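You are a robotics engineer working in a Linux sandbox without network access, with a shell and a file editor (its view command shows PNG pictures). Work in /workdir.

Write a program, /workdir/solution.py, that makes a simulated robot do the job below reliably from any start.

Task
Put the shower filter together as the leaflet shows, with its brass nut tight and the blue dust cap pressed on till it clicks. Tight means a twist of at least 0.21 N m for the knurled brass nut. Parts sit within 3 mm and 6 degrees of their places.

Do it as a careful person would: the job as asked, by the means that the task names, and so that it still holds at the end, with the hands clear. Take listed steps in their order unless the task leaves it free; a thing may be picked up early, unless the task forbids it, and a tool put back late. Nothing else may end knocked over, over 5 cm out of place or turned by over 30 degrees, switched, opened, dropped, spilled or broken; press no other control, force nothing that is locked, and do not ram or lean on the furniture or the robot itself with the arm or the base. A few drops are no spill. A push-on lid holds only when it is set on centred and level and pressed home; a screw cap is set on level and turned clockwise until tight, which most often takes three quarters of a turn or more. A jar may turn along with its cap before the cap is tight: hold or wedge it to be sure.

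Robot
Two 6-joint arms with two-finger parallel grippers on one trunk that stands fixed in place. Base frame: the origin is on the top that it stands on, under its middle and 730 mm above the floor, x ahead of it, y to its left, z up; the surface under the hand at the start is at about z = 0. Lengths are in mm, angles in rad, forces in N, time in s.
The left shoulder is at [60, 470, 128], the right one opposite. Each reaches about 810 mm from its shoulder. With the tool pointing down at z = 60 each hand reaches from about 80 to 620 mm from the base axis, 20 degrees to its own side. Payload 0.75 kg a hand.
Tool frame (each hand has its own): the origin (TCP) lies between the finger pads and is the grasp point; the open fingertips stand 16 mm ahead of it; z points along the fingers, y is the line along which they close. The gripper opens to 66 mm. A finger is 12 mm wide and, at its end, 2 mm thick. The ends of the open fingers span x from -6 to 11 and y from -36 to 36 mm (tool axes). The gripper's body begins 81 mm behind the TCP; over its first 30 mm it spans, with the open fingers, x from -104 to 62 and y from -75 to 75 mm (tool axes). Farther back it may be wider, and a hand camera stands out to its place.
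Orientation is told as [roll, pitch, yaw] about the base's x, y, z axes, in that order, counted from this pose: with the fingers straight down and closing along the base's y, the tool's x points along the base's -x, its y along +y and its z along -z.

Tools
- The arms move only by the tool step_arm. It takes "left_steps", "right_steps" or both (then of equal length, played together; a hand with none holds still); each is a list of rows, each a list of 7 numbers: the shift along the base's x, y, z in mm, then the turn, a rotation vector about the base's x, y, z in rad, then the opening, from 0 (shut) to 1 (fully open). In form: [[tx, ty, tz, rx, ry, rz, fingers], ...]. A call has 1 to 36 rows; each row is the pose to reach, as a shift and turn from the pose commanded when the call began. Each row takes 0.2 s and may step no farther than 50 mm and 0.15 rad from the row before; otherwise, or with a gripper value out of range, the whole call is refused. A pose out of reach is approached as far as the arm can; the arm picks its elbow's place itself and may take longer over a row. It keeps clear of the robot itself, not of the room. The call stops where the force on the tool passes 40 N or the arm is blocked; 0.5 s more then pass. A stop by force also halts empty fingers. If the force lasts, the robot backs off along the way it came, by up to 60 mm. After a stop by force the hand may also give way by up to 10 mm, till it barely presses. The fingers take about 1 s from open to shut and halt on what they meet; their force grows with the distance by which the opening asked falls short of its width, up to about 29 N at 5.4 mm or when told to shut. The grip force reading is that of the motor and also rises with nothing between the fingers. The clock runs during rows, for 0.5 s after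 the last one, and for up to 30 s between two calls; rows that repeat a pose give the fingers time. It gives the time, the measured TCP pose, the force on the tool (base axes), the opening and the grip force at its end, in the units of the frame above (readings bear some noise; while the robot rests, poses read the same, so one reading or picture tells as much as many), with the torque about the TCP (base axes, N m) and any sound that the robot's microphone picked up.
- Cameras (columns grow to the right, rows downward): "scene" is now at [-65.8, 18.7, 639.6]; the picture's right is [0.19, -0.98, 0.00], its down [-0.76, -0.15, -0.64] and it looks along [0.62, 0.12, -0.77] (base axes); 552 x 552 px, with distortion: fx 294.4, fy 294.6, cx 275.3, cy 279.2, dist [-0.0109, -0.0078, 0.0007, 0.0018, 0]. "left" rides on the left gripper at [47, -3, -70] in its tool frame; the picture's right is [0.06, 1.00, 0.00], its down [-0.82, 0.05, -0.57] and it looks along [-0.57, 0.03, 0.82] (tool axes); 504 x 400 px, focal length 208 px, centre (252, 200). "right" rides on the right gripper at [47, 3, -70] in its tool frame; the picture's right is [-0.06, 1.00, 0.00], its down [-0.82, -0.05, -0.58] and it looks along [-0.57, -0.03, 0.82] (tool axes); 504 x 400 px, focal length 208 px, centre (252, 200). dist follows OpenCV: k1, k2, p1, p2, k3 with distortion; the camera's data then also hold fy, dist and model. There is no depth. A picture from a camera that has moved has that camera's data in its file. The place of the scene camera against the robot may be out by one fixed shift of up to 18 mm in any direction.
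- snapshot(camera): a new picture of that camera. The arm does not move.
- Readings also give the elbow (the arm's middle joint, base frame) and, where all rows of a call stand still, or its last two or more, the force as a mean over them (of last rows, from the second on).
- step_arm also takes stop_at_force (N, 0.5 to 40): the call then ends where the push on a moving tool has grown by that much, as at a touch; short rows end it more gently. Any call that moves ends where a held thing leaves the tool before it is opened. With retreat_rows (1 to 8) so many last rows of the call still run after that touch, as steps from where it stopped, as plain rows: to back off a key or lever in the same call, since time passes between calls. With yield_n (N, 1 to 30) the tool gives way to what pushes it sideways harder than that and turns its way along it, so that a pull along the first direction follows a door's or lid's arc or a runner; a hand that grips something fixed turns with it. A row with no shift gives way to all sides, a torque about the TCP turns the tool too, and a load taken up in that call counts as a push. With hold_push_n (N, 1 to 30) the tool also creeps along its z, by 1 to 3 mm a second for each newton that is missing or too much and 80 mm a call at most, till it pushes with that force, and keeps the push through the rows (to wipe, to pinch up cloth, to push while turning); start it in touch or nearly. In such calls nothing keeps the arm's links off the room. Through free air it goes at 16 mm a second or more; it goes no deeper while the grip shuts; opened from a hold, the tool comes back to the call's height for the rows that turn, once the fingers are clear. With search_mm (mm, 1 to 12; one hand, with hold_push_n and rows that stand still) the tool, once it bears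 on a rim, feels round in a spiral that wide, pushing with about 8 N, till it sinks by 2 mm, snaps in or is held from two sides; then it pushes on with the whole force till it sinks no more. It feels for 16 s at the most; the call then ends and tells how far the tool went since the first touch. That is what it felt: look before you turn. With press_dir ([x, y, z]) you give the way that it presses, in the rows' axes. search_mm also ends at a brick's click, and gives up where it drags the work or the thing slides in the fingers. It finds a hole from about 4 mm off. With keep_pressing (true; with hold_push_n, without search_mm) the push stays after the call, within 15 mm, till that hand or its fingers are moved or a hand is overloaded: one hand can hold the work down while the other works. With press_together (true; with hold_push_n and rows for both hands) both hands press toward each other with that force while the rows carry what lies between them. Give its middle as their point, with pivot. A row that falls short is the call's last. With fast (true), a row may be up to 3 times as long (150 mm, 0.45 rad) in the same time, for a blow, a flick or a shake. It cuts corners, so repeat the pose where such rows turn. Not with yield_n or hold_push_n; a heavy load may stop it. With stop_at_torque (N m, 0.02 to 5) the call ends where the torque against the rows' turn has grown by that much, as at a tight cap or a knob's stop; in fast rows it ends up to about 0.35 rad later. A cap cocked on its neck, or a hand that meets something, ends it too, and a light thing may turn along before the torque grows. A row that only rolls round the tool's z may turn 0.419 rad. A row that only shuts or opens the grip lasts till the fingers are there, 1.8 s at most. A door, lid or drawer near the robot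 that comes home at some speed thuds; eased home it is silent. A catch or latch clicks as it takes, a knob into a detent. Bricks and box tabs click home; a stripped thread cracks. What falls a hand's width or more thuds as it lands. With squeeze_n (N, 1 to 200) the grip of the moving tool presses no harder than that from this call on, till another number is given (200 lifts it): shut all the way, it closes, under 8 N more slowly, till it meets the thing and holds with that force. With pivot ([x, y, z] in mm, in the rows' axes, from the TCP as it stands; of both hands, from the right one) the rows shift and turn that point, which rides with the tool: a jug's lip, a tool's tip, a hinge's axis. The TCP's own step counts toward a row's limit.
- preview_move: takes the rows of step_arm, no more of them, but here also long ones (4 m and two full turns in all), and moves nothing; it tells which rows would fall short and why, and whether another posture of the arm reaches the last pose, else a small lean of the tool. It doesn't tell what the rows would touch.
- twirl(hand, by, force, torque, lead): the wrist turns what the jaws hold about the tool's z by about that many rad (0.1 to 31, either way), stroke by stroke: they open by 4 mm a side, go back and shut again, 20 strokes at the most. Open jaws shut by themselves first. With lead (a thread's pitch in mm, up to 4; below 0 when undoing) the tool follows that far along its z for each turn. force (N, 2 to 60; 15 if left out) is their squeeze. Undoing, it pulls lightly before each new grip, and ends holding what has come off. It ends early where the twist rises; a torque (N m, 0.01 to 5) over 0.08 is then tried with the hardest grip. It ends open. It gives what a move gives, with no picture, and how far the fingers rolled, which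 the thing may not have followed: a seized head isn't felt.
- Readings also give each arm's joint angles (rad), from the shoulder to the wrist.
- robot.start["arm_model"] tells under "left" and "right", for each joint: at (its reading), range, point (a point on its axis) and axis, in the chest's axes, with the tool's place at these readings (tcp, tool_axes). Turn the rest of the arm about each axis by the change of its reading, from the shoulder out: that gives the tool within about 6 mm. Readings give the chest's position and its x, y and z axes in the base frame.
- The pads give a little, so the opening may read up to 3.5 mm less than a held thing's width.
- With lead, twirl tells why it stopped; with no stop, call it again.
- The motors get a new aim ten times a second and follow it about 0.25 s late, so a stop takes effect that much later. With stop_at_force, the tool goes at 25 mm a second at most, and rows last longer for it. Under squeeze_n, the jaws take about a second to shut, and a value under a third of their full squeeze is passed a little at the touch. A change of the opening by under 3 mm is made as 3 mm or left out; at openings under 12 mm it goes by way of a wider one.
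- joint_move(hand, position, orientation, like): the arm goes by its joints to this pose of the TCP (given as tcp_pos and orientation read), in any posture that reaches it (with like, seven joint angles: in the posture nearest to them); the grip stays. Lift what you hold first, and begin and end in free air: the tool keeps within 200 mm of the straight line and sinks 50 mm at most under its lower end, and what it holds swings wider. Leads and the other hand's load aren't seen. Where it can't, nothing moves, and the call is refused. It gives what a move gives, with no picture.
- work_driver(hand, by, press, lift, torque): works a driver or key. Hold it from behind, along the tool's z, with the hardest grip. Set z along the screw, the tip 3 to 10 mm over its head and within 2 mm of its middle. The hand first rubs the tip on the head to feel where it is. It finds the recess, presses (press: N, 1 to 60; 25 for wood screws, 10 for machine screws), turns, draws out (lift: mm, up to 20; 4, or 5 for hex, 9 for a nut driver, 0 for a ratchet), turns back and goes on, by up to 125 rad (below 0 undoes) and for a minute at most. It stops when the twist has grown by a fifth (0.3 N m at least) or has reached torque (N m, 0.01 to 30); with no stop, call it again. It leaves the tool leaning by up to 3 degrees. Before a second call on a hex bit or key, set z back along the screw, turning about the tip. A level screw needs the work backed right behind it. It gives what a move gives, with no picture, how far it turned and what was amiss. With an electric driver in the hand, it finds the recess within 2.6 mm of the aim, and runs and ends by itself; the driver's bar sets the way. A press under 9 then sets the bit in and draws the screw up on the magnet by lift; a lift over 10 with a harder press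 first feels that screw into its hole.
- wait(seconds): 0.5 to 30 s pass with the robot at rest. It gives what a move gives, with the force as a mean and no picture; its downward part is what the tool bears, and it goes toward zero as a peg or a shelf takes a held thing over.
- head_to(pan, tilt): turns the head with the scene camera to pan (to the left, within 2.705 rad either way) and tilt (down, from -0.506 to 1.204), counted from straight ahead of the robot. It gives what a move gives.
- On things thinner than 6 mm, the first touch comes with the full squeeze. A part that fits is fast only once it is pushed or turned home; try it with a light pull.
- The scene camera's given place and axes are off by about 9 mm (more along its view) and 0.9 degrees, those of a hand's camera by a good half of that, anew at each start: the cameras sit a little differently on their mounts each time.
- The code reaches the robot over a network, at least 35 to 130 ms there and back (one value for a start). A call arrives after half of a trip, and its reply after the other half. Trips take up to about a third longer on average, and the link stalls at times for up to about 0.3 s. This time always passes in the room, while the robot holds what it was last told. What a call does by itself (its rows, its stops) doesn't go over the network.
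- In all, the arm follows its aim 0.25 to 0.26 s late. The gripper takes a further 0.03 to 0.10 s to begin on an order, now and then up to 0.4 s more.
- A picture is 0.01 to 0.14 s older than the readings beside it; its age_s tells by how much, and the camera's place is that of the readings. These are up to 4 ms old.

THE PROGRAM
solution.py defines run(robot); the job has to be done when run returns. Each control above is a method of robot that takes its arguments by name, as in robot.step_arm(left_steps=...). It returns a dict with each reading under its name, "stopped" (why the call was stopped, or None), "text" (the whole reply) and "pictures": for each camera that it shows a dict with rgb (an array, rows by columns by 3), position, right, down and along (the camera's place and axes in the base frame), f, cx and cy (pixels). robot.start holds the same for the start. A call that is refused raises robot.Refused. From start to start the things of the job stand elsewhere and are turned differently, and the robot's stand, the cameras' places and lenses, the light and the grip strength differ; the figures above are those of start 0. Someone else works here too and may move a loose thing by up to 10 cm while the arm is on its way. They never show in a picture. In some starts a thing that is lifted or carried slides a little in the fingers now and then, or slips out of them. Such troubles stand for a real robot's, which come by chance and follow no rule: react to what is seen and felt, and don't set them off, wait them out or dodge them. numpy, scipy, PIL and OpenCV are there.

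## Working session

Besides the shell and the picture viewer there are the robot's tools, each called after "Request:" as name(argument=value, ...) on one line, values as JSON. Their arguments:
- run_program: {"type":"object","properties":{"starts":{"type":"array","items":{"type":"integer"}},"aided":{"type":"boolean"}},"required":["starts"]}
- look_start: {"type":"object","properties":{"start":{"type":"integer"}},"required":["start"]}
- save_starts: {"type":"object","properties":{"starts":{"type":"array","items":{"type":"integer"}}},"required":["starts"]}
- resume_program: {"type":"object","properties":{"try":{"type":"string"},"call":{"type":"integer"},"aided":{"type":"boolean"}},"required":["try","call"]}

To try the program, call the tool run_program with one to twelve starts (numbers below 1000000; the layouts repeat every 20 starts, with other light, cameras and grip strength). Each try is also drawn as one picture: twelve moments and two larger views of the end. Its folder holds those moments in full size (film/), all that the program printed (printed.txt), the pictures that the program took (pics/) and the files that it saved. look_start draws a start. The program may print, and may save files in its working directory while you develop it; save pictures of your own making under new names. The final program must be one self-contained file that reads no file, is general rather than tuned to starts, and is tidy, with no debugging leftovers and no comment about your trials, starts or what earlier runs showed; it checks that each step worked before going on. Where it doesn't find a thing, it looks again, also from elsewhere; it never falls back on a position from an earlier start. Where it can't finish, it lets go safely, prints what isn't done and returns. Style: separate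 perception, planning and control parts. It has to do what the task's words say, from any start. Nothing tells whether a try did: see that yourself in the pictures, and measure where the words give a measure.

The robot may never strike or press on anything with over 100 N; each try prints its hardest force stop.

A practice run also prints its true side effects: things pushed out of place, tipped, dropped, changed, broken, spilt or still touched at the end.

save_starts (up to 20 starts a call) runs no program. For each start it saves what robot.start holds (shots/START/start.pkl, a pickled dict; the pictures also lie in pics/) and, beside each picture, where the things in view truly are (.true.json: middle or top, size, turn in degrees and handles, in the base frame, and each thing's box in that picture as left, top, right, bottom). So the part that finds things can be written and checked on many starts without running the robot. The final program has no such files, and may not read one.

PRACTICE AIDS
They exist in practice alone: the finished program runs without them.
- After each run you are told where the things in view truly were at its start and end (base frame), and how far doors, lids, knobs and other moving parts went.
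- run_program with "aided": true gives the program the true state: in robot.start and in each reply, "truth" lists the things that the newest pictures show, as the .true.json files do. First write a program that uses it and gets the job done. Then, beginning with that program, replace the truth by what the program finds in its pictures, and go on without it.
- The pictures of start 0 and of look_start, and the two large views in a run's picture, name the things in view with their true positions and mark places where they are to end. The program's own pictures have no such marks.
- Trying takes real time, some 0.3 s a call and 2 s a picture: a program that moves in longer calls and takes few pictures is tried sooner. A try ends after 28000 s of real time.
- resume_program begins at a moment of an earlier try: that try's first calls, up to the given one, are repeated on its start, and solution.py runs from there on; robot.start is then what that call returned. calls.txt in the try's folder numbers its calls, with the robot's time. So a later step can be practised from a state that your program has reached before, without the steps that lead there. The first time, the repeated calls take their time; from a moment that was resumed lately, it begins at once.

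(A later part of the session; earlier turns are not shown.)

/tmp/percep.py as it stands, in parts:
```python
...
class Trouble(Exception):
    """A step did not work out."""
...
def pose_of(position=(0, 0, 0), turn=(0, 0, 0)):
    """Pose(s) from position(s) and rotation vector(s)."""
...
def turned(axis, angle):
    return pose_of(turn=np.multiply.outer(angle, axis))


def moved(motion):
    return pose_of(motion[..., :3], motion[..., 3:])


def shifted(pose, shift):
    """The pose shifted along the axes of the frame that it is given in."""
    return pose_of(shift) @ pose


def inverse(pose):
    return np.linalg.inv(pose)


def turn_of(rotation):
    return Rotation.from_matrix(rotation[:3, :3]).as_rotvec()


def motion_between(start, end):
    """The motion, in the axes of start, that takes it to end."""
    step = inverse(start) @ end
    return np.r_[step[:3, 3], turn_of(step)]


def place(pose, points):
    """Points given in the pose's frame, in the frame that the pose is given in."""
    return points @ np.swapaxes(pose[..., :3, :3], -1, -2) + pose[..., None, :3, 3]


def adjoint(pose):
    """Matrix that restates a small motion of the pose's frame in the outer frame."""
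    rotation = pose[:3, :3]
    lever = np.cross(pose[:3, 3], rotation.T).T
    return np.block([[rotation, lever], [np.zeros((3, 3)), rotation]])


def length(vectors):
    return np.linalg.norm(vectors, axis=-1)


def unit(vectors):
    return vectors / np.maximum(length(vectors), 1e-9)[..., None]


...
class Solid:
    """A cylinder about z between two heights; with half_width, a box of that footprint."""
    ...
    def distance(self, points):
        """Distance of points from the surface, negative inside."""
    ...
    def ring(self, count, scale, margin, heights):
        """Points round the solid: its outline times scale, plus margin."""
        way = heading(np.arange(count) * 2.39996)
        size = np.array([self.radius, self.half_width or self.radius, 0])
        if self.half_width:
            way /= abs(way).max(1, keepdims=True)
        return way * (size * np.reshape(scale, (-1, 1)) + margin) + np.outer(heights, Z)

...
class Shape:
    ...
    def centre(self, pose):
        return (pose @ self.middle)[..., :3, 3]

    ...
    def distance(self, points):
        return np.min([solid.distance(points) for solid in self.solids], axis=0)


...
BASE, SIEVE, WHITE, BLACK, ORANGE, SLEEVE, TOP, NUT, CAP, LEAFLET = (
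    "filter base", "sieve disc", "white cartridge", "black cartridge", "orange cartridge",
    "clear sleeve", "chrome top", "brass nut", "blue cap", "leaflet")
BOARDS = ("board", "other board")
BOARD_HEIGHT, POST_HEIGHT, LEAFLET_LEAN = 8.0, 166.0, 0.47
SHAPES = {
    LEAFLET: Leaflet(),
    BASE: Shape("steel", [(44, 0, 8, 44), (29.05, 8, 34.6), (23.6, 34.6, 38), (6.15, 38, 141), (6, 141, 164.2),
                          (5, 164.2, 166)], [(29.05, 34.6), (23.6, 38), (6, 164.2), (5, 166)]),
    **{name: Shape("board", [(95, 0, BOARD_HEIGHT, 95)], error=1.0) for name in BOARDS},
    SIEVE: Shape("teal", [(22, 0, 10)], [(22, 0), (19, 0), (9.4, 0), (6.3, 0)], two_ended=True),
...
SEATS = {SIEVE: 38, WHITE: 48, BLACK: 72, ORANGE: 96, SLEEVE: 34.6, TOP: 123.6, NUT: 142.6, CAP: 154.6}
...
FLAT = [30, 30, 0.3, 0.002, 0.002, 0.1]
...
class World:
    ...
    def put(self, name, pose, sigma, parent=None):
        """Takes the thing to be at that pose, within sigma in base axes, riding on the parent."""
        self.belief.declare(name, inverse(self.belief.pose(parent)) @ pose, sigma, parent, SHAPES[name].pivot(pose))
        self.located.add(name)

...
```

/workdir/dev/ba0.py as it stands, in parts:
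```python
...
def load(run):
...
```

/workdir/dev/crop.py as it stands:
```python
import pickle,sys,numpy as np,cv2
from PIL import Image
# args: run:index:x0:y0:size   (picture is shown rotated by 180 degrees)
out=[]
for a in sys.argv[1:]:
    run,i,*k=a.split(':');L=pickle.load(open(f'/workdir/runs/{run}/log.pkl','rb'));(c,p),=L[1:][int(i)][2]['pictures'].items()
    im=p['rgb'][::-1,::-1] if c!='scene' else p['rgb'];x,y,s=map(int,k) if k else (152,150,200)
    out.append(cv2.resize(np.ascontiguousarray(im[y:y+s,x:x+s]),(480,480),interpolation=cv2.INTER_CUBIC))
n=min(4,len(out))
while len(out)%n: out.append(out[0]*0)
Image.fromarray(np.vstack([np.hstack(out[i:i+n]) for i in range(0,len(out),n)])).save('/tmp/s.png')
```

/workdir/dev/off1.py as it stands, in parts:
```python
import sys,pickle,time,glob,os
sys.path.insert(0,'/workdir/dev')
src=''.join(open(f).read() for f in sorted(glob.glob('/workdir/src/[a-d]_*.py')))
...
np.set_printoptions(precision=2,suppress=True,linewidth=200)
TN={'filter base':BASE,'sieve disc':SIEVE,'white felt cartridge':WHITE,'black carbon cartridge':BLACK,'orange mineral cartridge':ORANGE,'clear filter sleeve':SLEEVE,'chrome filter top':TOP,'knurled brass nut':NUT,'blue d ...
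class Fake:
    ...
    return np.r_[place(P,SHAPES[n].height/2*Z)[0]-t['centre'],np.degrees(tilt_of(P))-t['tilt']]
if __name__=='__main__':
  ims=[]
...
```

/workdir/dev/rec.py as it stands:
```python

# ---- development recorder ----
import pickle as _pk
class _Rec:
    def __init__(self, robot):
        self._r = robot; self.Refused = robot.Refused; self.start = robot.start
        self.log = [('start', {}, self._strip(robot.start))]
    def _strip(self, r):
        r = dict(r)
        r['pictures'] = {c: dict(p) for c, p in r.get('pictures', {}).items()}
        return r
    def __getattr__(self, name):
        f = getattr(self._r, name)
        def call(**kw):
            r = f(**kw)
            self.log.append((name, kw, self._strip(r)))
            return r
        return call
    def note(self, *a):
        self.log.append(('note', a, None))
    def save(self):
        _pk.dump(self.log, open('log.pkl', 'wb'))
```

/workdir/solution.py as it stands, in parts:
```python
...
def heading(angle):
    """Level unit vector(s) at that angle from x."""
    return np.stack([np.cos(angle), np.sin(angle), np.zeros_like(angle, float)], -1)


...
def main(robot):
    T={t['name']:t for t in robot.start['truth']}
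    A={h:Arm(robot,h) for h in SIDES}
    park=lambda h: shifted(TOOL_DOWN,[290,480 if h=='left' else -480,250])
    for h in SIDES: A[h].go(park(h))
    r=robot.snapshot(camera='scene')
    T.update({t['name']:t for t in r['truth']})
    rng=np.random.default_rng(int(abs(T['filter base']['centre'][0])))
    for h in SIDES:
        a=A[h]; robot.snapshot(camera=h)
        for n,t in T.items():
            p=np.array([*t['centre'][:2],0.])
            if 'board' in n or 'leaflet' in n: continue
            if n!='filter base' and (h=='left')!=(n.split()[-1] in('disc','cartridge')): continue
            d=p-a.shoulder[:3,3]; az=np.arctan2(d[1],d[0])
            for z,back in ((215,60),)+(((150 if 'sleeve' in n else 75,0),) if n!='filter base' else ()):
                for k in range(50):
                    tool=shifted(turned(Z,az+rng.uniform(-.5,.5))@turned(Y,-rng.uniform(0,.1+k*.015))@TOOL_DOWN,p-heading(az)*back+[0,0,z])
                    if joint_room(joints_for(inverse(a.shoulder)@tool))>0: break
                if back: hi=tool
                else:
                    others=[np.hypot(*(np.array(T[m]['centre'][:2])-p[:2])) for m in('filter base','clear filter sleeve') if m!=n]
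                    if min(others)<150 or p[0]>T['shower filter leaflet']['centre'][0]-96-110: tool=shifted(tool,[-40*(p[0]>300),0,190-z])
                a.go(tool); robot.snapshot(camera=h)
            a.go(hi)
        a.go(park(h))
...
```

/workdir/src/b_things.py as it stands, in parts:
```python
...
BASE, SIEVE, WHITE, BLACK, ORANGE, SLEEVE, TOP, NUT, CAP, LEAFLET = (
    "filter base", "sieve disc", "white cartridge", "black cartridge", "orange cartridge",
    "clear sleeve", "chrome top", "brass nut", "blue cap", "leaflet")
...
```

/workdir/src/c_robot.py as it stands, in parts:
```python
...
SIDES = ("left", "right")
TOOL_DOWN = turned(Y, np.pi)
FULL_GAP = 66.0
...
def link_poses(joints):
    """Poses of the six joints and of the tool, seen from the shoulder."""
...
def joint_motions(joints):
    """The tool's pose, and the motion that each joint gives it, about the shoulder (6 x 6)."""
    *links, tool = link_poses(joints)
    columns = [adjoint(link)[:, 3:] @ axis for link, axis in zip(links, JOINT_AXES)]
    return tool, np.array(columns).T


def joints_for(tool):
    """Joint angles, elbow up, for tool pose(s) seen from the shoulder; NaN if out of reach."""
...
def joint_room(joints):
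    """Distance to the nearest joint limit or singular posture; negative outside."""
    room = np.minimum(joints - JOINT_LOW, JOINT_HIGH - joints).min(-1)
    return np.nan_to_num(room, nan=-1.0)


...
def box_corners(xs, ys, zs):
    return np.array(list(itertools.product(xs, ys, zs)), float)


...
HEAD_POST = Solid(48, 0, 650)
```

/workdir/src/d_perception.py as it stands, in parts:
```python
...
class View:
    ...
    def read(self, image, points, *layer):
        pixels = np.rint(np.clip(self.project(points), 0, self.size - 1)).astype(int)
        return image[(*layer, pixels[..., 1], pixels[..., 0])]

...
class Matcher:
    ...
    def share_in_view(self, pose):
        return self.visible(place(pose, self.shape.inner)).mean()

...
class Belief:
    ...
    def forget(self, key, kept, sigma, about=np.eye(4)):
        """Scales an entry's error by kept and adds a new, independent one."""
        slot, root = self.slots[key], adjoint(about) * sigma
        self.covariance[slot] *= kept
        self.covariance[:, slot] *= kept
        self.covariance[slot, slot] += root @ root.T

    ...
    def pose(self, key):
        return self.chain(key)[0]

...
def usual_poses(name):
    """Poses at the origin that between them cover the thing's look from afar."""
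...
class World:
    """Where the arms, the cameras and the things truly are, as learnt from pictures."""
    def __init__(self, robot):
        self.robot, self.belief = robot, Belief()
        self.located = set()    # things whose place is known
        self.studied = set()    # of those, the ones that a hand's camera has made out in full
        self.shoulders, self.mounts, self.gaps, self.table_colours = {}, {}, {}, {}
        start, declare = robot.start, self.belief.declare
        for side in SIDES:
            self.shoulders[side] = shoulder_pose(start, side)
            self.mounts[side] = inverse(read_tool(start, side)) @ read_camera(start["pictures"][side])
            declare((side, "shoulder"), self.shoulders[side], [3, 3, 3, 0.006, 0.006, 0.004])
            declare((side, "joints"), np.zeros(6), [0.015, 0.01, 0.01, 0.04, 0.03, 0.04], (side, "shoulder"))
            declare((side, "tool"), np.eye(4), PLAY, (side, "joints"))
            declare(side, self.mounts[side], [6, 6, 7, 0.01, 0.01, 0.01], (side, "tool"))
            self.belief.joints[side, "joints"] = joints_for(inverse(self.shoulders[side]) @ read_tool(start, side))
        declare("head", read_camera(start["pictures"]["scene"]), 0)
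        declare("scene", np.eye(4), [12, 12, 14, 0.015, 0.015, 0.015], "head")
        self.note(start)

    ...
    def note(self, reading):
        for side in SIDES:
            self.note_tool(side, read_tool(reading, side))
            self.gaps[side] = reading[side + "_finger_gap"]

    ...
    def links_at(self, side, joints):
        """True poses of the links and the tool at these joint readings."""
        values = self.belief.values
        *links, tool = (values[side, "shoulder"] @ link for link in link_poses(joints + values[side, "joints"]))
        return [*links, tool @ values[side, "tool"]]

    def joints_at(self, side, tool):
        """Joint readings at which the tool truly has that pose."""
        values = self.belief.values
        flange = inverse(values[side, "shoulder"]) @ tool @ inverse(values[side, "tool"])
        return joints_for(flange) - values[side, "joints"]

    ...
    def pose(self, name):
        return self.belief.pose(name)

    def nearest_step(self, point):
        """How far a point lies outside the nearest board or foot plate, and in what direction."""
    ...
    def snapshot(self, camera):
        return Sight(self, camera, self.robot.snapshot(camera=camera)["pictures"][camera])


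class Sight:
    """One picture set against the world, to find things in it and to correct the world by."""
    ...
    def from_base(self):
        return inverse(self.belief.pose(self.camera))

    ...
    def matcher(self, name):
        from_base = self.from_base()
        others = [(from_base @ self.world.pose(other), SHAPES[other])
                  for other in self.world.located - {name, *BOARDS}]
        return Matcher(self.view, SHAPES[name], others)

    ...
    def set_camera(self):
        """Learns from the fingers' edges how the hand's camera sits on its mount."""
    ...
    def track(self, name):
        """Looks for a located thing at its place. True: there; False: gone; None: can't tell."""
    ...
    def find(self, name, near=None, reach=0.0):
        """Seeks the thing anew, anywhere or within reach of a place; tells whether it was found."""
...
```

```bash
cd /workdir/src
cat > e_planning.py <<'EOF'


# ----------------------------------------------------------------------------------------
# Planning
# ----------------------------------------------------------------------------------------

PAD = np.array([2.5, 0.0, 11.0])    # the spot of the finger pads that is set on a part's axis
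HOVER = 45.0                        # height above a grip from which the hand looks and comes down
ENTRY = POST_HEIGHT + 14            # height of a part's underside when it is brought over the post
AZIMUTHS = np.arange(24) * np.pi / 12
SHOULDER_SOLID = Solid(75, -128, 40)
FOOT_SOLID = Solid(105, -128, -105)
HAND_SOLIDS = (pose_of(-21 * X), Solid(83, -135, -81, 75)), (np.eye(4), Solid(45, -210, -81))


def hand_points(gap, camera):
    """Points on the hand, in the tool's frame, each with the room it needs: rows of x, y, z, room."""
    tips = np.array([(8, 0, 15), (-1, 0, 16.5), (8, 2.5, 14), (-1, 2.5, 15)])
    roots = np.array([(18, 6, -40), (-26, 7, -54), (20, 30, -45), (-26, 36, -54)])
    share = np.array([0, 0.1, 0.2, 0.35, 0.5, 0.75, 1])[:, None, None]
    finger = (tips + share * (roots - tips)).reshape(-1, 3) + gap / 2 * Y
    finger = np.c_[finger, 0.05 * (16.5 - finger[:, 2])]
    across, along = np.linspace(-100, 58, 13), np.linspace(-71, 71, 11)
    face = box_corners(across, along, [-85])
    rim = face[np.isin(face[:, 0], across[[0, -1]]) | np.isin(face[:, 1], along[[0, -1]])]
    body = np.r_[face, rim[::2] - 40 * Z]
    lens = place(camera, np.array([[0, 0, -8.0]]))
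    return np.r_[finger, finger * [1, -1, 1, 1], np.c_[body, np.full(len(body), 8.0)], np.c_[lens, 18]]


def part_points(shape, pose):
    """Points on a part at that pose, in the form of hand_points."""
    body = shape.solids[0]
    heights = np.linspace(0, shape.height, int(shape.height / 20) + 2)
    rings = [body.ring(14, scale, 0, np.full(14, z)) for z in heights for scale in (1, 0.5)[:1 + (z == 0)]]
    points = place(pose, np.concatenate(rings + [np.zeros((1, 3))]))
    return np.c_[points, np.zeros(len(points))]


def grip_pose(height, lean):
    """The tool in a part's frame, pads at that height; a positive lean dips the camera's side."""
    return pose_of(height * Z, -lean * Y) @ TOOL_DOWN @ pose_of(-PAD)


def level_frame(pose):
    """The pose turned about its own z until its y is level."""
    return pose @ turned(Z, np.arctan2(pose[2, 1], pose[2, 0]))


def open_gap(shape):
    return min(FULL_GAP, 2 * shape.radius + 16)


@dataclass
class Pick:
    """A way to take a part: the hand, the tool's pose in the part's frame, and that frame's turn."""
    side: str
    lean: float
    grip: np.ndarray
    tool: np.ndarray
    cost: float


class Planner:
    """Chooses grips, viewpoints and routes that the arms reach and that touch nothing."""

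    def __init__(self, world):
        self.world = world

    def obstacles(self, side, ignore=()):
        """(inverse pose, solid or shape, extra room) for everything that the arm must miss."""
        world, other = self.world, other_side(side)
        found = [(np.eye(4), HEAD_POST, 5)]
        found += [(pose, solid, 5) for pose in world.shoulders.values() for solid in (SHOULDER_SOLID, FOOT_SOLID)]
        tool = world.tool(other)
        found += [(tool @ pose, solid, 10) for pose, solid in HAND_SOLIDS]
        for name in world.located - {*ignore, world.held[side]}:
            room = 10 if name == LEAFLET else 0 if name in world.studied else 12
            found.append((world.pose(name), SHAPES[name], room))
        return [(inverse(pose), solid, room) for pose, solid, room in found]

    def clearance(self, side, joints, points, ignore=()):
        """Least free room round hand and forearm at each row of joint angles; negative: a clash."""
        links = self.world.links_at(side, joints)
        spots = np.concatenate([place(links[6], points[:, :3]), place(links[6], np.outer([-140, -170, -200], Z)),
                                place(links[2], np.outer([0, 80, 150, 200, 250], Z))], -2)
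        room = np.r_[points[:, 3], np.full(8, 45.0)]
        least = (spots[..., 2] - room).min(-1)
        for back, solid, extra in self.obstacles(side, ignore):
            near = solid.distance(place(back, spots[..., ::8, :])).min(-1) < 120
            if near.any():
                free = (solid.distance(place(back, spots[near])) - room).min(-1) - extra
                least[near] = np.minimum(least[near], free)
        return least

    def hand(self, side, gap=None):
        """The hand's points with what it holds, at the given or the present opening."""
        world = self.world
        points = hand_points(world.gaps[side] if gap is None else gap, world.belief.values[side])
        if world.held[side]:
            name = world.held[side]
            points = np.r_[points, part_points(SHAPES[name], world.belief.values[name])]
        return points

    def strain(self, side, tools, points, lifts=(0,), least=1.2, ignore=()):
        """Cost of having the tool at each pose and at these lifts above it; infinite if it can't."""
        cost = np.zeros(len(tools))
        for lift in lifts:
            left = np.flatnonzero(np.isfinite(cost))
            joints = self.world.joints_at(side, shifted(tools[left], lift * Z))
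            room = joint_room(joints)
            free = np.full(len(left), -1.0)
            free[room > 0] = self.clearance(side, joints[room > 0], points, ignore)
            posture = (0.12 * abs(joints[:, 3]) + 0.05 * abs(joints[:, 5]) + 2 * np.clip(0.25 - room, 0, 1)
                       + 0.08 * np.clip(least + 3 + lift / 4 - free, 0, 8))
            cost[left] = np.where(free >= least, np.maximum(cost[left], posture), np.inf)
        return cost

    def picks(self, name, pose, leans, sides=SIDES):
        """The best pick for each hand and lean that has one."""
        shape, frames = SHAPES[name], level_frame(pose) @ turned(Z, AZIMUTHS)
        deepest = min(shape.height - 5, 14)
        found = []
        for side, lean in itertools.product(sides, leans):
            points = hand_points(open_gap(shape), self.world.belief.values[side])
            depths = np.arange(deepest, -1, -1.5) if abs(lean) < 0.9 else np.array([min(shape.height / 2, 24)])
            grips = np.array([grip_pose(shape.height - depth, lean) for depth in depths])
            tools = frames[None] @ grips[:, None]
            cost = np.full(tools.shape[:2], np.inf)
            sound = (tools[..., 2, 2] < -0.6) & (abs(tools[..., 2, 1]) < (0.55 if abs(pose[2, 2]) > 0.7 else 0.2))
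            cost[sound] = self.strain(side, tools[sound], points, (0, HOVER / 2, HOVER), ignore=[name])
            cost += (0.5 * (deepest - depths) / deepest)[:, None] + 0.5 * abs(tools[..., 2, 1])
            best = np.unravel_index(cost.argmin(), cost.shape)
            if np.isfinite(cost[best]):
                found.append(Pick(side, lean, grips[best[0]], tools[best], cost[best]))
        return found

    def seating(self, name, side, grip):
        """Best pose of the part at its seat, turned to suit the arm, and the cost of that."""
        shape, seat = SHAPES[name], SEATS[name]
        frames = self.world.pose(BASE) @ pose_of(seat * Z) @ turned(Z, AZIMUTHS)
        points = hand_points(open_gap(shape), self.world.belief.values[side])
        low = max(0, POST_HEIGHT - seat - shape.height - 40)
        lifts = np.linspace(ENTRY - seat, low, 4)
        cost = self.strain(side, frames @ grip, points, lifts, -1.5, [name, *self.world.stack])
        return frames[cost.argmin()], cost.min()

    def direct(self, name, pose):
        """The best pick from which the same hand can put the part on the post, or None."""
        options = []
        for pick in self.picks(name, pose, LEANS.get(name, USUAL_LEANS)):
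            pick.cost += self.seating(name, pick.side, pick.grip)[1] + 0.8 * abs(pick.lean)
            options.append(pick)
        best = min(options, key=lambda pick: pick.cost, default=None)
        return best if best and np.isfinite(best.cost) else None

    def viewpoint(self, side, point, distance, avoid=()):
        """Joint angles, not far from the present ones, from which the camera sees the point."""
        tools = np.concatenate([
            pose_of(point) @ turned(Z, AZIMUTHS) @ turned(Y, -lean) @ TOOL_DOWN @ pose_of([-15, 0, -away])
            for lean in (0, 0.2, 0.4, 0.6) for away in (distance, distance + 40, distance + 90)])
        cost = self.strain(side, tools, self.hand(side, FULL_GAP), least=15)
        cost += 0.006 * length(tools[:, :3, 3] - point) + 0.5 * (1 + tools[:, 2, 2])
        joints = self.world.joints_at(side, tools)
        cost += 0.1 * np.nan_to_num(abs(joints - self.world.joints(side))).sum(1)
        for earlier in avoid:
            cost += 2 * np.exp(-length(place(tools, 50 * X)[:, 0] - place(earlier, 50 * X)[0]) / 60)
        if not np.isfinite(cost.min()):
            return None
        return joints[cost.argmin()]

    def route(self, side, goal):
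        """Waypoints in joint angles from the arm's place to the goal, clear of everything."""
        start, points = self.world.joints(side), self.hand(side)
        ends = self.clearance(side, np.array([start, goal]), points)
        known = {}

        def clear(first, second):
            if (first, second) not in known:
                path = np.linspace(stops[first], stops[second], int(abs(stops[first] - stops[second]).sum() / 0.06) + 3)
                tools = self.world.links_at(side, np.r_[[start, goal], path])[-1][:, :3, 3]
                needed = np.min([ends[end] - 1.5 + 0.15 * length(tools[2:] - tools[end]) for end in (0, 1)], 0)
                known[first, second] = (self.clearance(side, path, points) >= np.minimum(needed, 18)).all()
            return known[first, second]

        stops, groups = [start, goal], []
        for joints in (start, goal):
            tool = self.world.links_at(side, joints)[-1]
            home = unit((self.world.shoulders[side] - tool)[:3, 3] * [1, 1, 0])
            vias = self.world.joints_at(side, np.array([shifted(tool, lift * Z + back * home) for lift in (0, 30, 70, 130, 200)
                                                        for back in (0, 60, 140) if lift or back]))
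            vias = vias[joint_room(vias) > -0.05]
            groups.append(list(range(len(stops), len(stops) + len(vias))))
            stops += list(vias)
        stops.append(self.parking(side))
        middles = [(), (len(stops) - 1,)]
        routes = [(0, *first, *middle, *last, 1) for middle in middles
                  for first in [(), *zip(groups[0])] for last in [(), *zip(groups[1])]]
        for route in sorted(routes, key=lambda route: length(np.diff([stops[i] for i in route], axis=0)).sum() + 0.1 * len(route)):
            if all(clear(*leg) for leg in itertools.pairwise(route)):
                return [stops[index] for index in route[1:]]
        raise Trouble(f"the {side} arm has no clear way")

    def parking(self, side):
        """Joint angles at which the arm is out of the other's way and out of the head's view."""
        return joints_for(shifted(TOOL_DOWN, [230, np.sign(self.world.shoulders[side][1, 3]) * 15, 120]))


USUAL_LEANS = np.radians([0, 12, 22, 32, -15])
LEANS = {NUT: np.radians([0]), CAP: np.radians([0, 12])}
EOF
cat >> c_robot.py <<'EOF'


def other_side(side):
    return SIDES[side == SIDES[0]]
EOF
cat > f_control.py <<'EOF'


# ----------------------------------------------------------------------------------------
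# Control
# ----------------------------------------------------------------------------------------

class Arm:
    """Moves one arm by joint angles, making up for its sag and for its joints' friction."""

    FRICTION = np.array([4, 21, 11, 4, 4.5, 4.5]) * 1e-3
    JITTER = np.array([1.5, 2.5, 2.5, 1.5, 1.5, 1.5]) * 1e-3
    MAX_ROWS = 36

    def __init__(self, robot, world, side):
        self.robot, self.world, self.side = robot, world, side
        self.opening, self.reading = 1.0, robot.start
        self.aim = shifted(TOOL_DOWN, robot.start[side + "_tcp_pos"])
        # For each joint: how far it sags, how far it trails, and the covariance of the two.
        self.sag, self.band = np.zeros(6), self.FRICTION.copy()
        self.doubt = np.array([np.diag([0.7 * band + 0.006, 0.3 * band]) ** 2 for band in self.FRICTION])

    @property
    def joints(self):
        return self.world.joints(self.side)

    @property
    def tool(self):
        return self.world.tool(self.side)

    def take(self, reading):
        self.reading = reading
        self.world.note(reading)
        return reading

    def play(self, path, **options):
        """Commands these joint angles, row by row."""
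        aims = self.world.shoulders[self.side] @ link_poses(np.array(path) + self.sag)[-1]
        for first in range(0, len(aims), self.MAX_ROWS):
            batch = aims[first:first + self.MAX_ROWS]
            rows = [[*(aim - self.aim)[:3, 3], *turn_of(aim @ inverse(self.aim)), self.opening] for aim in batch]
            reading = self.take(self.robot.step_arm(**{self.side + "_steps": np.array(rows).tolist()}, **options))
            self.aim = batch[-1]
            if reading["stopped"] or "out of reach" in reading["text"]:
                print("STOP", self.side, reading["stopped"], reading["text"][:200])
                return reading
        return reading

    def follow(self, path, learn=True, **options):
        """Runs through the joint angles, leading each joint by its friction, and ends at ease."""
        start, way, ways = self.joints, np.zeros(6), []
        for step in np.diff([start, *path], axis=0):
            way = np.where(abs(step) > 3e-4, np.sign(step), way)
            ways.append(way)
        led = path + np.array(ways) * self.band
        reading = self.play([start + 0.8 * ways[0] * self.band, *led, led[-1], path[-1]], **options)
        self.robot.note("move", self.side, start, path[-1], way, self.band.copy(), self.sag.copy(), self.joints)
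        self.doubt[:, 0, 0] += (abs(path[-1] - start).max() * self.FRICTION) ** 2 + 3e-4 ** 2
        if learn and not reading["stopped"]:
            self.learn(way, path[-1] - self.joints)
        return reading

    def learn(self, way, miss):
        for index in np.flatnonzero(way):
            effect, doubt = np.array([1, way[index]]), self.doubt[index]
            gain = doubt @ effect / (effect @ doubt @ effect + 0.002 ** 2)
            self.sag[index] += gain[0] * miss[index]
            self.band[index] += gain[1] * miss[index]
            doubt -= np.outer(gain, effect @ doubt)

    def travel(self, waypoints):
        """Goes through the waypoints, straight in joint angles, easing in and out of each leg."""
        path = []
        for start, end in itertools.pairwise([self.joints, *waypoints]):
            tools = link_poses(np.linspace(start, end, 9))[-1]
            steps = np.array([motion_between(*pair) for pair in itertools.pairwise(tools)])
            count = int(8 * max(length(steps[:, :3]).max() / 26, length(steps[:, 3:]).max() / 0.1)) + 3
            pace = np.minimum(np.minimum(np.arange(count) + 1, count - np.arange(count)), 2)
            path += list(start + np.outer(np.cumsum(pace) / pace.sum(), end - start))
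        return self.follow(np.array(path))

    def line(self, tool, step=8.0, **options):
        """Goes straight to the pose, by that many mm a row."""
        start = self.tool
        motion = motion_between(start, tool)
        count = int(max(length(motion[:3]) / step, length(motion[3:]) / 0.08)) + 1
        path = self.world.joints_at(self.side, start @ moved(np.outer(np.arange(1, count + 1) / count, motion)))
        if not (joint_room(path) > -0.2).all():
            raise Trouble(f"the {self.side} arm can't reach its goal")
        return self.follow(path, **options)

    def settle(self, goal, frame=np.eye(4), tolerance=(0.4, 0.4, 1.0, 0.015, 0.015, 0.04)):
        """Brings a frame that rides on the tool to the goal, with as few joints as will do."""
        weights = 1 / np.array(tolerance)
        subsets = np.array(list(itertools.product([0, 1], repeat=6))[1:])
        for attempt in range(7):
            error = motion_between(goal, self.tool @ frame) * weights
            if error @ error < (1.5 if attempt < 3 else 3):
                break
            flange, motions = joint_motions(self.joints + self.world.belief.values[self.side, "joints"])
            effects = weights[:, None] * (adjoint(inverse(flange @ frame)) @ motions) * subsets[:, None]
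            steps = -np.linalg.pinv(effects) @ error
            cost = (length(error + np.einsum("kij,kj->ki", effects, steps)) ** 2
                    + ((effects * self.JITTER) ** 2).sum((1, 2)))
            self.follow(self.joints + steps[[cost.argmin()]])
        return motion_between(goal, self.tool @ frame)

    def grip(self, gap, force=200):
        """Opens or shuts the fingers and tells how far apart they have come to be."""
        self.opening = gap / FULL_GAP
        rows = [[0, 0, 0, 0, 0, 0, self.opening]] * 2
        reading = self.take(self.robot.step_arm(**{self.side + "_steps": rows}, squeeze_n=force))
        return reading[self.side + "_finger_gap"]
EOF
python3 - <<'EOF'
p='d_perception.py';s=open(p).read()
s=s.replace('''        self.shoulders, self.mounts''','''        self.held = dict.fromkeys(SIDES)
        self.stack = []         # the parts that sit on the base
        self.shoulders, self.mounts''')
open(p,'w').write(s)
EOF
```

```text
(no output)
```

```bash
cd /workdir/src
cat > g_job.py <<'EOF'


# ----------------------------------------------------------------------------------------
# The job
# ----------------------------------------------------------------------------------------

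class Job:
    def __init__(self, robot):
        self.robot, self.world = robot, World(robot)
        self.planner = Planner(self.world)
        self.arms = {side: Arm(robot, self.world, side) for side in SIDES}

    def go(self, side, joints):
        self.arms[side].travel(self.planner.route(side, joints))

    def park(self, side):
        if abs(self.world.joints(side) - self.planner.parking(side)).max() > 0.1:
            self.go(side, self.planner.parking(side))

    def look(self, side, wanted=None):
        """Takes a picture with the hand's camera and checks the things in it; tells what it saw."""
        world, sight, seen = self.world, self.world.snapshot(side), {}
        for name in [name for name in SHAPES if name in world.located and name != wanted]:
            pose = sight.from_base() @ world.pose(name)
            distance = length(SHAPES[name].centre(pose))
            if distance > 400 and name != LEAFLET:
                continue
            if name in world.studied or not SHAPES[name].round:
                seen[name] = sight.track(name)
                if seen[name]:
                    world.studied.add(name)
                elif seen[name] is False:
                    print("missing", name)
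            elif distance < 330 and sight.matcher(name).share_in_view(pose) > 0.9:
                seen[name] = sight.find(name, world.pose(name)[:3, 3], 60)
        if wanted:
            seen[wanted] = sight.find(wanted, world.pose(wanted)[:3, 3], 130)
        self.robot.note("look", side, seen, {n: world.pose(n) for n in world.located}, world.tool(side))
        return seen

    def survey(self):
        world = self.world
        for side in SIDES:
            Sight(world, side, self.robot.start["pictures"][side]).set_camera()
            self.arms[side].travel([self.planner.parking(side)])
        sight = world.snapshot("scene")
        for name in SHAPES:
            if not sight.find(name):
                print("not found", name)
        for side in SIDES:
            self.go(side, self.planner.viewpoint(side, world.pose(BASE)[:3, 3] + 60 * Z, 180))
            self.look(side)
            for name in SEATS:
                spot = SHAPES[name].centre(world.pose(name))
                nearest = min(SIDES, key=lambda side: length(world.shoulders[side][:3, 3] - spot))
                if name not in world.studied and nearest == side:
                    self.go(side, self.planner.viewpoint(side, spot, 150))
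                    self.look(side)
            self.park(side)

    def fetch(self, name):
        world, shape = self.world, SHAPES[name]
        for attempt in range(5):
            pick = self.planner.direct(name, world.pose(name))
            side, arm = pick.side, self.arms[pick.side]
            self.park(other_side(side))
            self.go(side, world.joints_at(side, shifted(pick.tool, HOVER * Z)))
            before = world.pose(name)
            if not self.look(side, name)[name]:
                print("not seen", name)
                continue
            if length(shape.centre(before) - shape.centre(world.pose(name))) < 8:
                break
        print(name, side, round(np.degrees(pick.lean)), round(pick.cost, 2), attempt)
        wish = inverse(pick.tool)
        frames = level_frame(world.pose(name)) @ turned(Z, np.radians(np.arange(360)))
        tools = frames @ pick.grip
        tool = tools[np.argmax([np.trace((wish @ tool)[:3, :3]) for tool in tools])]
        arm.grip(open_gap(shape))
        arm.line(shifted(tool, 18 * Z))
        arm.settle(shifted(tool, 18 * Z), tolerance=(1, 1, 2, 0.03, 0.03, 0.06))
        seen = self.look(side)
        frames = level_frame(world.pose(name)) @ turned(Z, np.radians(np.arange(360)))
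        tools = frames @ pick.grip
        tool = tools[np.argmax([np.trace((wish @ tool)[:3, :3]) for tool in tools])]
        arm.line(tool, 6)
        error = arm.settle(tool, tolerance=(1, 0.8, 0.8, 0.03, 0.03, 0.06))
        gap = arm.grip(0, GRIPS.get(name, 20))
        world.put(name, world.pose(name), [2, 2, 1.5, 0.06, 0.06, 0.01], (side, "tool"))
        world.held[side] = name
        before = world.belief.values[name]
        arm.line(shifted(arm.tool, HOVER * Z))
        after = self.look(side)
        print("  gap", gap, world.gaps[side], "err", error[:3], seen.get(name), after.get(name), "in hand", motion_between(before, world.belief.values[name]) * [1, 1, 1, 57, 57, 57])
        return side

    def over_post(self, name, side, frame, height):
        """The pose of the held part, turned as in frame, with its underside at that height on the post."""
        base = self.world.pose(BASE)
        way = (inverse(base) @ frame)[:2, 0]
        return base @ pose_of(height * Z, np.arctan2(way[1], way[0]) * Z)

    def bring(self, name, side):
        world, arm = self.world, self.arms[side]
        frame, cost = self.planner.seating(name, side, inverse(world.belief.values[name]))
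        self.go(side, world.joints_at(side, self.over_post(name, side, frame, ENTRY) @ inverse(world.belief.values[name])))
        for height in (ENTRY, POST_HEIGHT + 3):
            world.belief.forget(name, 1, [0.5, 0.5, 0.5, 0.02, 0.02, 0])
            before = world.belief.values[name]
            seen = self.look(side)
            goal = self.over_post(name, side, frame, POST_HEIGHT + 2.5)
            print("  over", seen.get(name), seen.get(BASE), "slid", motion_between(before, world.belief.values[name]) * [1, 1, 1, 57, 57, 57], "off", motion_between(goal, world.pose(name))[:3])
            if height == ENTRY:
                arm.line(goal @ inverse(world.belief.values[name]), 5)
            error = arm.settle(goal, world.belief.values[name])
        print("  settled", error[:3])
        return frame

    def thread(self, name, side):
        world, arm, shape = self.world, self.arms[side], SHAPES[name]
        frame = self.bring(name, side)
        low = max(SEATS[name] + 1, POST_HEIGHT - 70 - (inverse(world.belief.values[name]))[2, 3])
        for height, step in ((POST_HEIGHT - 10, 3), (low, 8)):
            goal = self.over_post(name, side, frame, height)
            reading = arm.line(goal @ inverse(world.belief.values[name]), step, learn=False)
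            print("  down", height, motion_between(goal, world.pose(name))[:3], reading[side + "_force"])
            world.snapshot(side)
        arm.grip(open_gap(shape))
        world.held[side] = None
        world.put(name, world.pose(BASE) @ pose_of(SEATS[name] * Z), [0.3, 0.3, 2, 0.01, 0.01, 0], BASE)
        world.stack.append(name)
        world.belief.forget(BASE, 1, [2, 2, 0, 0, 0, 0.03])
        arm.line(shifted(arm.tool, (POST_HEIGHT + 45 - arm.tool[2, 3]) * Z), 15)
        seen = self.look(side)
        print("  seated", seen.get(name), seen.get(BASE), world.belief.values[name][:3, 3])

    def run(self):
        self.survey()
        for name in list(SEATS)[:6]:
            self.thread(name, self.fetch(name))


GRIPS = {}
EOF
cd /workdir; cat > dev/devrun.py <<'EOF'

np.set_printoptions(precision=1, suppress=True, linewidth=200)
def run(robot):
    robot=_Rec(robot)
    try: Job(robot).run()
    finally: robot.save()
EOF
cat > build.sh <<'EOF'
#!/bin/sh
cd /workdir; cat src/[a-g]_*.py dev/rec.py ${1:-dev/devrun.py} > solution.py; python3 -c "import solution"
EOF
chmod +x build.sh; ./build.sh
cat > dev/reach.py <<'EOF'
import sys,pickle,json,time; sys.path.insert(0,'/workdir');sys.path.insert(0,'/workdir/dev')
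from solution import *
TN={'filter base':BASE,'sieve disc':SIEVE,'white felt cartridge':WHITE,'black carbon cartridge':BLACK,'orange mineral cartridge':ORANGE,'clear filter sleeve':SLEEVE,'chrome filter top':TOP,'knurled brass nut':NUT,'blue dust cap':CAP,'shower filter leaflet':LEAFLET,'housing board':BOARDS[0],'cartridge board':BOARDS[1]}
class Fake:
    def __init__(s,start): s.start=start
def world_of(n):
    S=pickle.load(open(f'/workdir/shots/{n}/start.pkl','rb'));w=World(Fake(S));T={}
    for c in('scene','left','right'):
        T.update({TN[t['name']]:t for t in json.load(open(f'/workdir/shots/{n}/pics/000_{c}.true.json'))['things']})
    for k in SHAPES:
        if k not in T: continue
        t=T[k];c=np.array(t['centre']);yaw=np.radians(t['yaw']);sh=SHAPES[k]
        if k==LEAFLET: P=pose_of(c*[1,1,0]-96*heading(yaw+np.pi/2),(yaw+np.pi/2)*Z)@usual_poses(k)[4]
        elif not sh.round: P=pose_of(c*[1,1,0],yaw*Z)
        else:
            out,way=w.nearest_step(c);P=pose_of(c,np.radians(t['tilt'])*(np.cross(Z,way) if t['tilt']<80 else X))@pose_of(-sh.height/2*Z)
        w.put(k,P,FLAT);w.studied.add(k)
    p=Planner(w)
    for h in SIDES: w.belief.joints[h,'joints']=p.parking(h)
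    return w,p
if __name__=='__main__':
  for n in map(int,sys.argv[1:]):
    w,p=world_of(n);o=[];t0=time.time()
    for k in SEATS:
        if k not in w.located: o.append(k[:5]+' ?');continue
        d=p.direct(k,w.pose(k));o.append(f"{k[:5]} "+(f"{d.side[0]}{np.degrees(d.lean):3.0f} {d.cost:.1f}" if d else '--------'))
        w.put(k,w.pose(BASE)@pose_of(SEATS[k]*Z),FLAT,BASE);w.stack.append(k)
    print(n,w.pose(BASE)[:2,3],' | '.join(o),round(time.time()-t0,1))
EOF
export OMP_NUM_THREADS=1 OPENBLAS_NUM_THREADS=1; python3 dev/reach.py 0 1 2 3 4 5 6 7 8 9 > /tmp/o1 & python3 dev/reach.py 10 11 12 13 14 15 16 17 18 19 > /tmp/o2; wait; cat /tmp/o1 /tmp/o2
```

```text
0 [277. 132.] sieve l  0 1.0 | white l  0 0.4 | black l  0 0.0 | orang l  0 0.0 | clear r  0 2.7 | chrom l 12 0.3 | brass l  0 0.3 | blue  r  0 2.9 3.8
1 [335.  15.] sieve l 12 1.1 | white l 12 0.5 | black l 12 0.2 | orang l 12 0.2 | clear r 22 0.3 | chrom r 12 0.3 | brass r  0 3.0 | blue  r 12 0.4 3.6
2 [376.  46.] sieve l 12 1.1 | white l 12 0.5 | black l 12 0.2 | orang l 12 0.2 | clear -------- | chrom r 22 0.6 | brass r  0 3.0 | blue  r  0 2.9 2.7
3 [145.   7.] sieve l  0 1.1 | white l  0 0.6 | black l-15 0.3 | orang l  0 0.2 | clear r-15 0.5 | chrom r  0 0.2 | brass r  0 0.4 | blue  -------- 2.8
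4 [332.  15.] sieve l 12 1.0 | white l 12 0.5 | black l 12 0.2 | orang l 12 0.2 | clear r 22 0.4 | chrom r 12 0.3 | brass r  0 3.0 | blue  r 12 0.4 3.4
5 [315. 119.] sieve l  0 0.8 | white l  0 0.4 | black l  0 0.0 | orang l  0 0.3 | clear r  0 2.7 | chrom l 12 0.5 | brass r  0 3.0 | blue  r  0 2.9 3.4
6 [262.  56.] sieve l  0 1.0 | white l  0 0.3 | black l  0 0.1 | orang l  0 0.2 | clear r 22 0.3 | chrom r 12 0.4 | brass r  0 3.0 | blue  r 12 0.4 3.0
7 [298. -59.] sieve l 22 1.5 | white r  0 0.4 | black l 22 0.4 | orang l 22 0.4 | clear r 12 0.2 | chrom r  0 0.2 | brass r  0 0.3 | blue  r  0 0.7 3.0
8 [179.  -6.] sieve l  0 1.0 | white l  0 0.3 | black l-15 0.4 | orang l  0 0.1 | clear r-15 0.5 | chrom r  0 0.2 | brass r  0 0.3 | blue  -------- 3.1
9 [237. -12.] sieve l  0 1.0 | white l  0 0.4 | black l  0 0.0 | orang l  0 0.0 | clear r 12 0.2 | chrom r  0 0.2 | brass r  0 1.0 | blue  r  0 0.2 3.2
10 [243. 132.] sieve l  0 1.0 | white l  0 0.4 | black l  0 0.4 | orang l  0 0.1 | clear l 22 0.3 | chrom r 32 0.5 | brass r  0 3.0 | blue  r  0 2.9 2.8
11 [389.  66.] sieve l  0 1.0 | white l  0 0.4 | black l  0 0.0 | orang l  0 0.1 | clear r  0 2.8 | chrom l 32 0.8 | brass r  0 3.0 | blue  r  0 2.9 3.0
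12 [330. 117.] sieve l  0 1.0 | white -------- | black l  0 0.0 | orang l  0 0.2 | clear l  0 0.0 | chrom l 32 0.7 | brass r  0 3.0 | blue  r  0 2.9 3.3
13 [215. 108.] sieve l  0 0.9 | white l  0 0.4 | black l  0 0.0 | orang l  0 0.1 | clear l 22 0.3 | chrom r 22 0.5 | brass r  0 3.0 | blue  r  0 2.9 3.4
14 [266.  47.] sieve l  0 1.0 | white l  0 0.3 | black l  0 0.0 | orang l  0 0.0 | clear r 22 0.3 | chrom r 12 0.3 | brass r  0 3.0 | blue  r 12 0.4 3.5
15 [250. -16.] sieve l  0 1.0 | white l  0 0.4 | black l  0 0.1 | orang l 22 0.4 | clear r 12 0.2 | chrom r  0 0.2 | brass r  0 0.4 | blue  r  0 0.2 2.9
16 [249. -51.] sieve l 12 1.1 | white l 12 0.5 | black l 12 0.2 | orang l 12 0.2 | clear r  0 0.2 | chrom r  0 0.3 | brass r  0 0.4 | blue  r  0 0.2 2.8
17 [376.  54.] sieve l  0 1.0 | white l  0 0.6 | black l  0 0.1 | orang l  0 0.1 | clear r 32 0.6 | chrom r 22 0.7 | brass l  0 0.3 | blue  r  0 2.9 3.1
18 [229.  46.] sieve l  0 1.0 | white l  0 0.3 | black l  0 0.0 | orang l  0 0.0 | clear r 22 0.4 | chrom r 12 0.4 | brass r  0 1.9 | blue  -------- 3.2
19 [228.  67.] sieve l  0 1.0 | white l  0 0.4 | black l  0 0.1 | orang l  0 0.0 | clear r 22 0.3 | chrom r 12 0.2 | brass r  0 3.0 | blue  r 12 0.4 4.0
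```

```bash
cd /workdir; sed -i 's/free = np.full(len(left), -1.0)/free = np.full(len(left), -99.0)/' src/e_planning.py; ./build.sh
```

```text
(no output)
```

Request:
run_program(starts=[9], aided=true)

```text
start 9: the program crashed; ended at 256 s after 148 calls; force stops 0; side effects: none; picture: runs/007_start9/film.png
truly, at the start (base frame, mm): filter base middle [237.0, -12.0, 83.0], turned 105.0 degrees; sieve disc middle [251.0, 391.0, 13.0], turned -12.0 degrees; white felt cartridge middle [314.0, 204.0, 17.0], turned 172.0 degrees; black carbon cartridge middle [169.0, 294.0, 20.0], turned 168.0 degrees; orange mineral cartridge middle [330.0, 305.0, 20.0], turned 96.0 degrees; clear filter sleeve middle [357.0, -332.0, 51.0], turned -2.0 degrees; chrome filter top middle [160.0, -208.0, 18.0], turned 62.0 degrees; knurled brass nut middle [269.0, -105.0, 6.0], turned -80.0 degrees; blue dust cap middle [214.0, -311.0, 16.0], turned 40.0 degrees; shower filter leaflet middle [512.0, 51.0, 133.0], turned -89.0 degrees; housing board middle [229.0, -239.0, 4.0], turned -88.0 degrees; cartridge board middle [255.0, 296.0, 4.0], turned -70.0 degrees
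truly, at the end (base frame, mm): filter base middle [237.0, -12.0, 83.0], turned 105.0 degrees; sieve disc middle [238.0, -15.0, 44.0], turned -110.0 degrees; white felt cartridge middle [238.0, -15.0, 61.0], turned 168.0 degrees; black carbon cartridge middle [238.0, -15.0, 85.0], turned 151.0 degrees; orange mineral cartridge middle [238.0, -14.0, 109.0], turned 51.0 degrees; clear filter sleeve middle [357.0, -332.0, 51.0], turned -2.0 degrees; chrome filter top middle [160.0, -208.0, 18.0], turned 62.0 degrees; knurled brass nut middle [269.0, -105.0, 6.0], turned -80.0 degrees; blue dust cap middle [214.0, -311.0, 16.0], turned 40.0 degrees; shower filter leaflet middle [512.0, 51.0, 133.0], turned -89.0 degrees; housing board middle [229.0, -239.0, 4.0], turned -88.0 degrees; cartridge board middle [255.0, 296.0, 4.0], turned -70.0 degrees
sieve disc left 0 1.19 0
  gap 42.7 42.7 err [ 0.9 -0.4 -0.3] True True in hand [ 0.  -0.8  0.1  0.  -0.1  0. ]
  over True True slid [ 0.  -0.   0.1 -0.3 -0.4  0. ] off [ 7.4  0.1 -0.3]
  over True True slid [-0.2 -0.1 -0.  -1.4  5.7  0. ] off [-0.8  0.4 -0.6]
  settled [ 0.1 -0.2  0.8]
  down 156.0 [-0.6 -1.1  3.1] [3.8, -7.7, 2.2]
  down 76.7077003846648 [-1.2 -1.4  9.1] [-2.2, 8.4, -2.1]
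  seated True True [-0.1 -0.1 38.8]
white cartridge left 0 0.37 0
  gap 41.9 41.9 err [ 0.2 -0.5  0.4] True True in hand [-1.1  0.5 -0.2  0.3  0.1  0. ]
  over True True slid [ 0.   0.1 -0.   0.1  0.   0. ] off [ 0.8 -2.4 11.8]
  over True True slid [ 0.1 -0.  -0.   0.1 -0.1  0. ] off [ 0.5 -0.   1.9]
  settled [-0.   0.5 -0.4]
  down 156.0 [-0.4 -0.3 -1.9] [-1.6, 4.2, -4.3]
  down 75.18799560184894 [-0.8  1.3  1.8] [3.5, -8.0, 0.4]
  seated True True [-0.1 -0.  47.8]
black cartridge left 0 0.02 0
  gap 41.9 41.9 err [ 0.1  0.6 -0.4] True True in hand [-0.1  0.7 -0.2  0.3 -0.7  0. ]
  over True True slid [-0.   0.  -0.   0.2 -0.   0. ] off [ 3.6 -4.5 -0.4]
  over True True slid [-0.   0.   0.   0.   0.2 -0. ] off [ 0.6  0.6 -0.9]
  settled [ 0.2  0.1 -0.2]
  down 156.0 [-0.4  0.8 -3.2] [2.8, -12.1, 2.7]
  down 74.43030765337616 [-0.8  0.5  2.5] [3.9, -11.8, 3.1]
  seated True True [-0.1  0.1 72.4]
orange cartridge left 0 0.02 0
  gap 41.8 41.8 err [-0.3 -0.5  0.7] True True in hand [-1.2 -0.3 -0.1 -0.5  0.5 -0. ]
  over True True slid [-0.   0.3  0.5  0.5 -0.4  0. ] off [ 4.4 -3.6  4.2]
  over True True slid [-0.1  0.1  0.2  0.5  0.3  0. ] off [0.2 1.  0.8]
  settled [-0.2  0.   0.6]
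  down 156.0 [-0.4  0.4 -0.4] [4.7, -14.9, 5.7]
  down 97 [-1.5  0.2  1. ] [4.9, -17.4, 5.0]
  seated True True [ 0.1  0.1 94.9]
Traceback (most recent call last):
  File "solution.py", line 1427, in run
    try: Job(robot).run()
         ~~~~~~~~~~~~~~^^
  File "solution.py", line 1397, in run
    self.thread(name, self.fetch(name))
                      ~~~~~~~~~~^^^^^^
  File "solution.py", line 1322, in fetch
    side, arm = pick.side, self.arms[pick.side]
                ^^^^^^^^^
AttributeError: 'NoneType' object has no attribute 'side'
```

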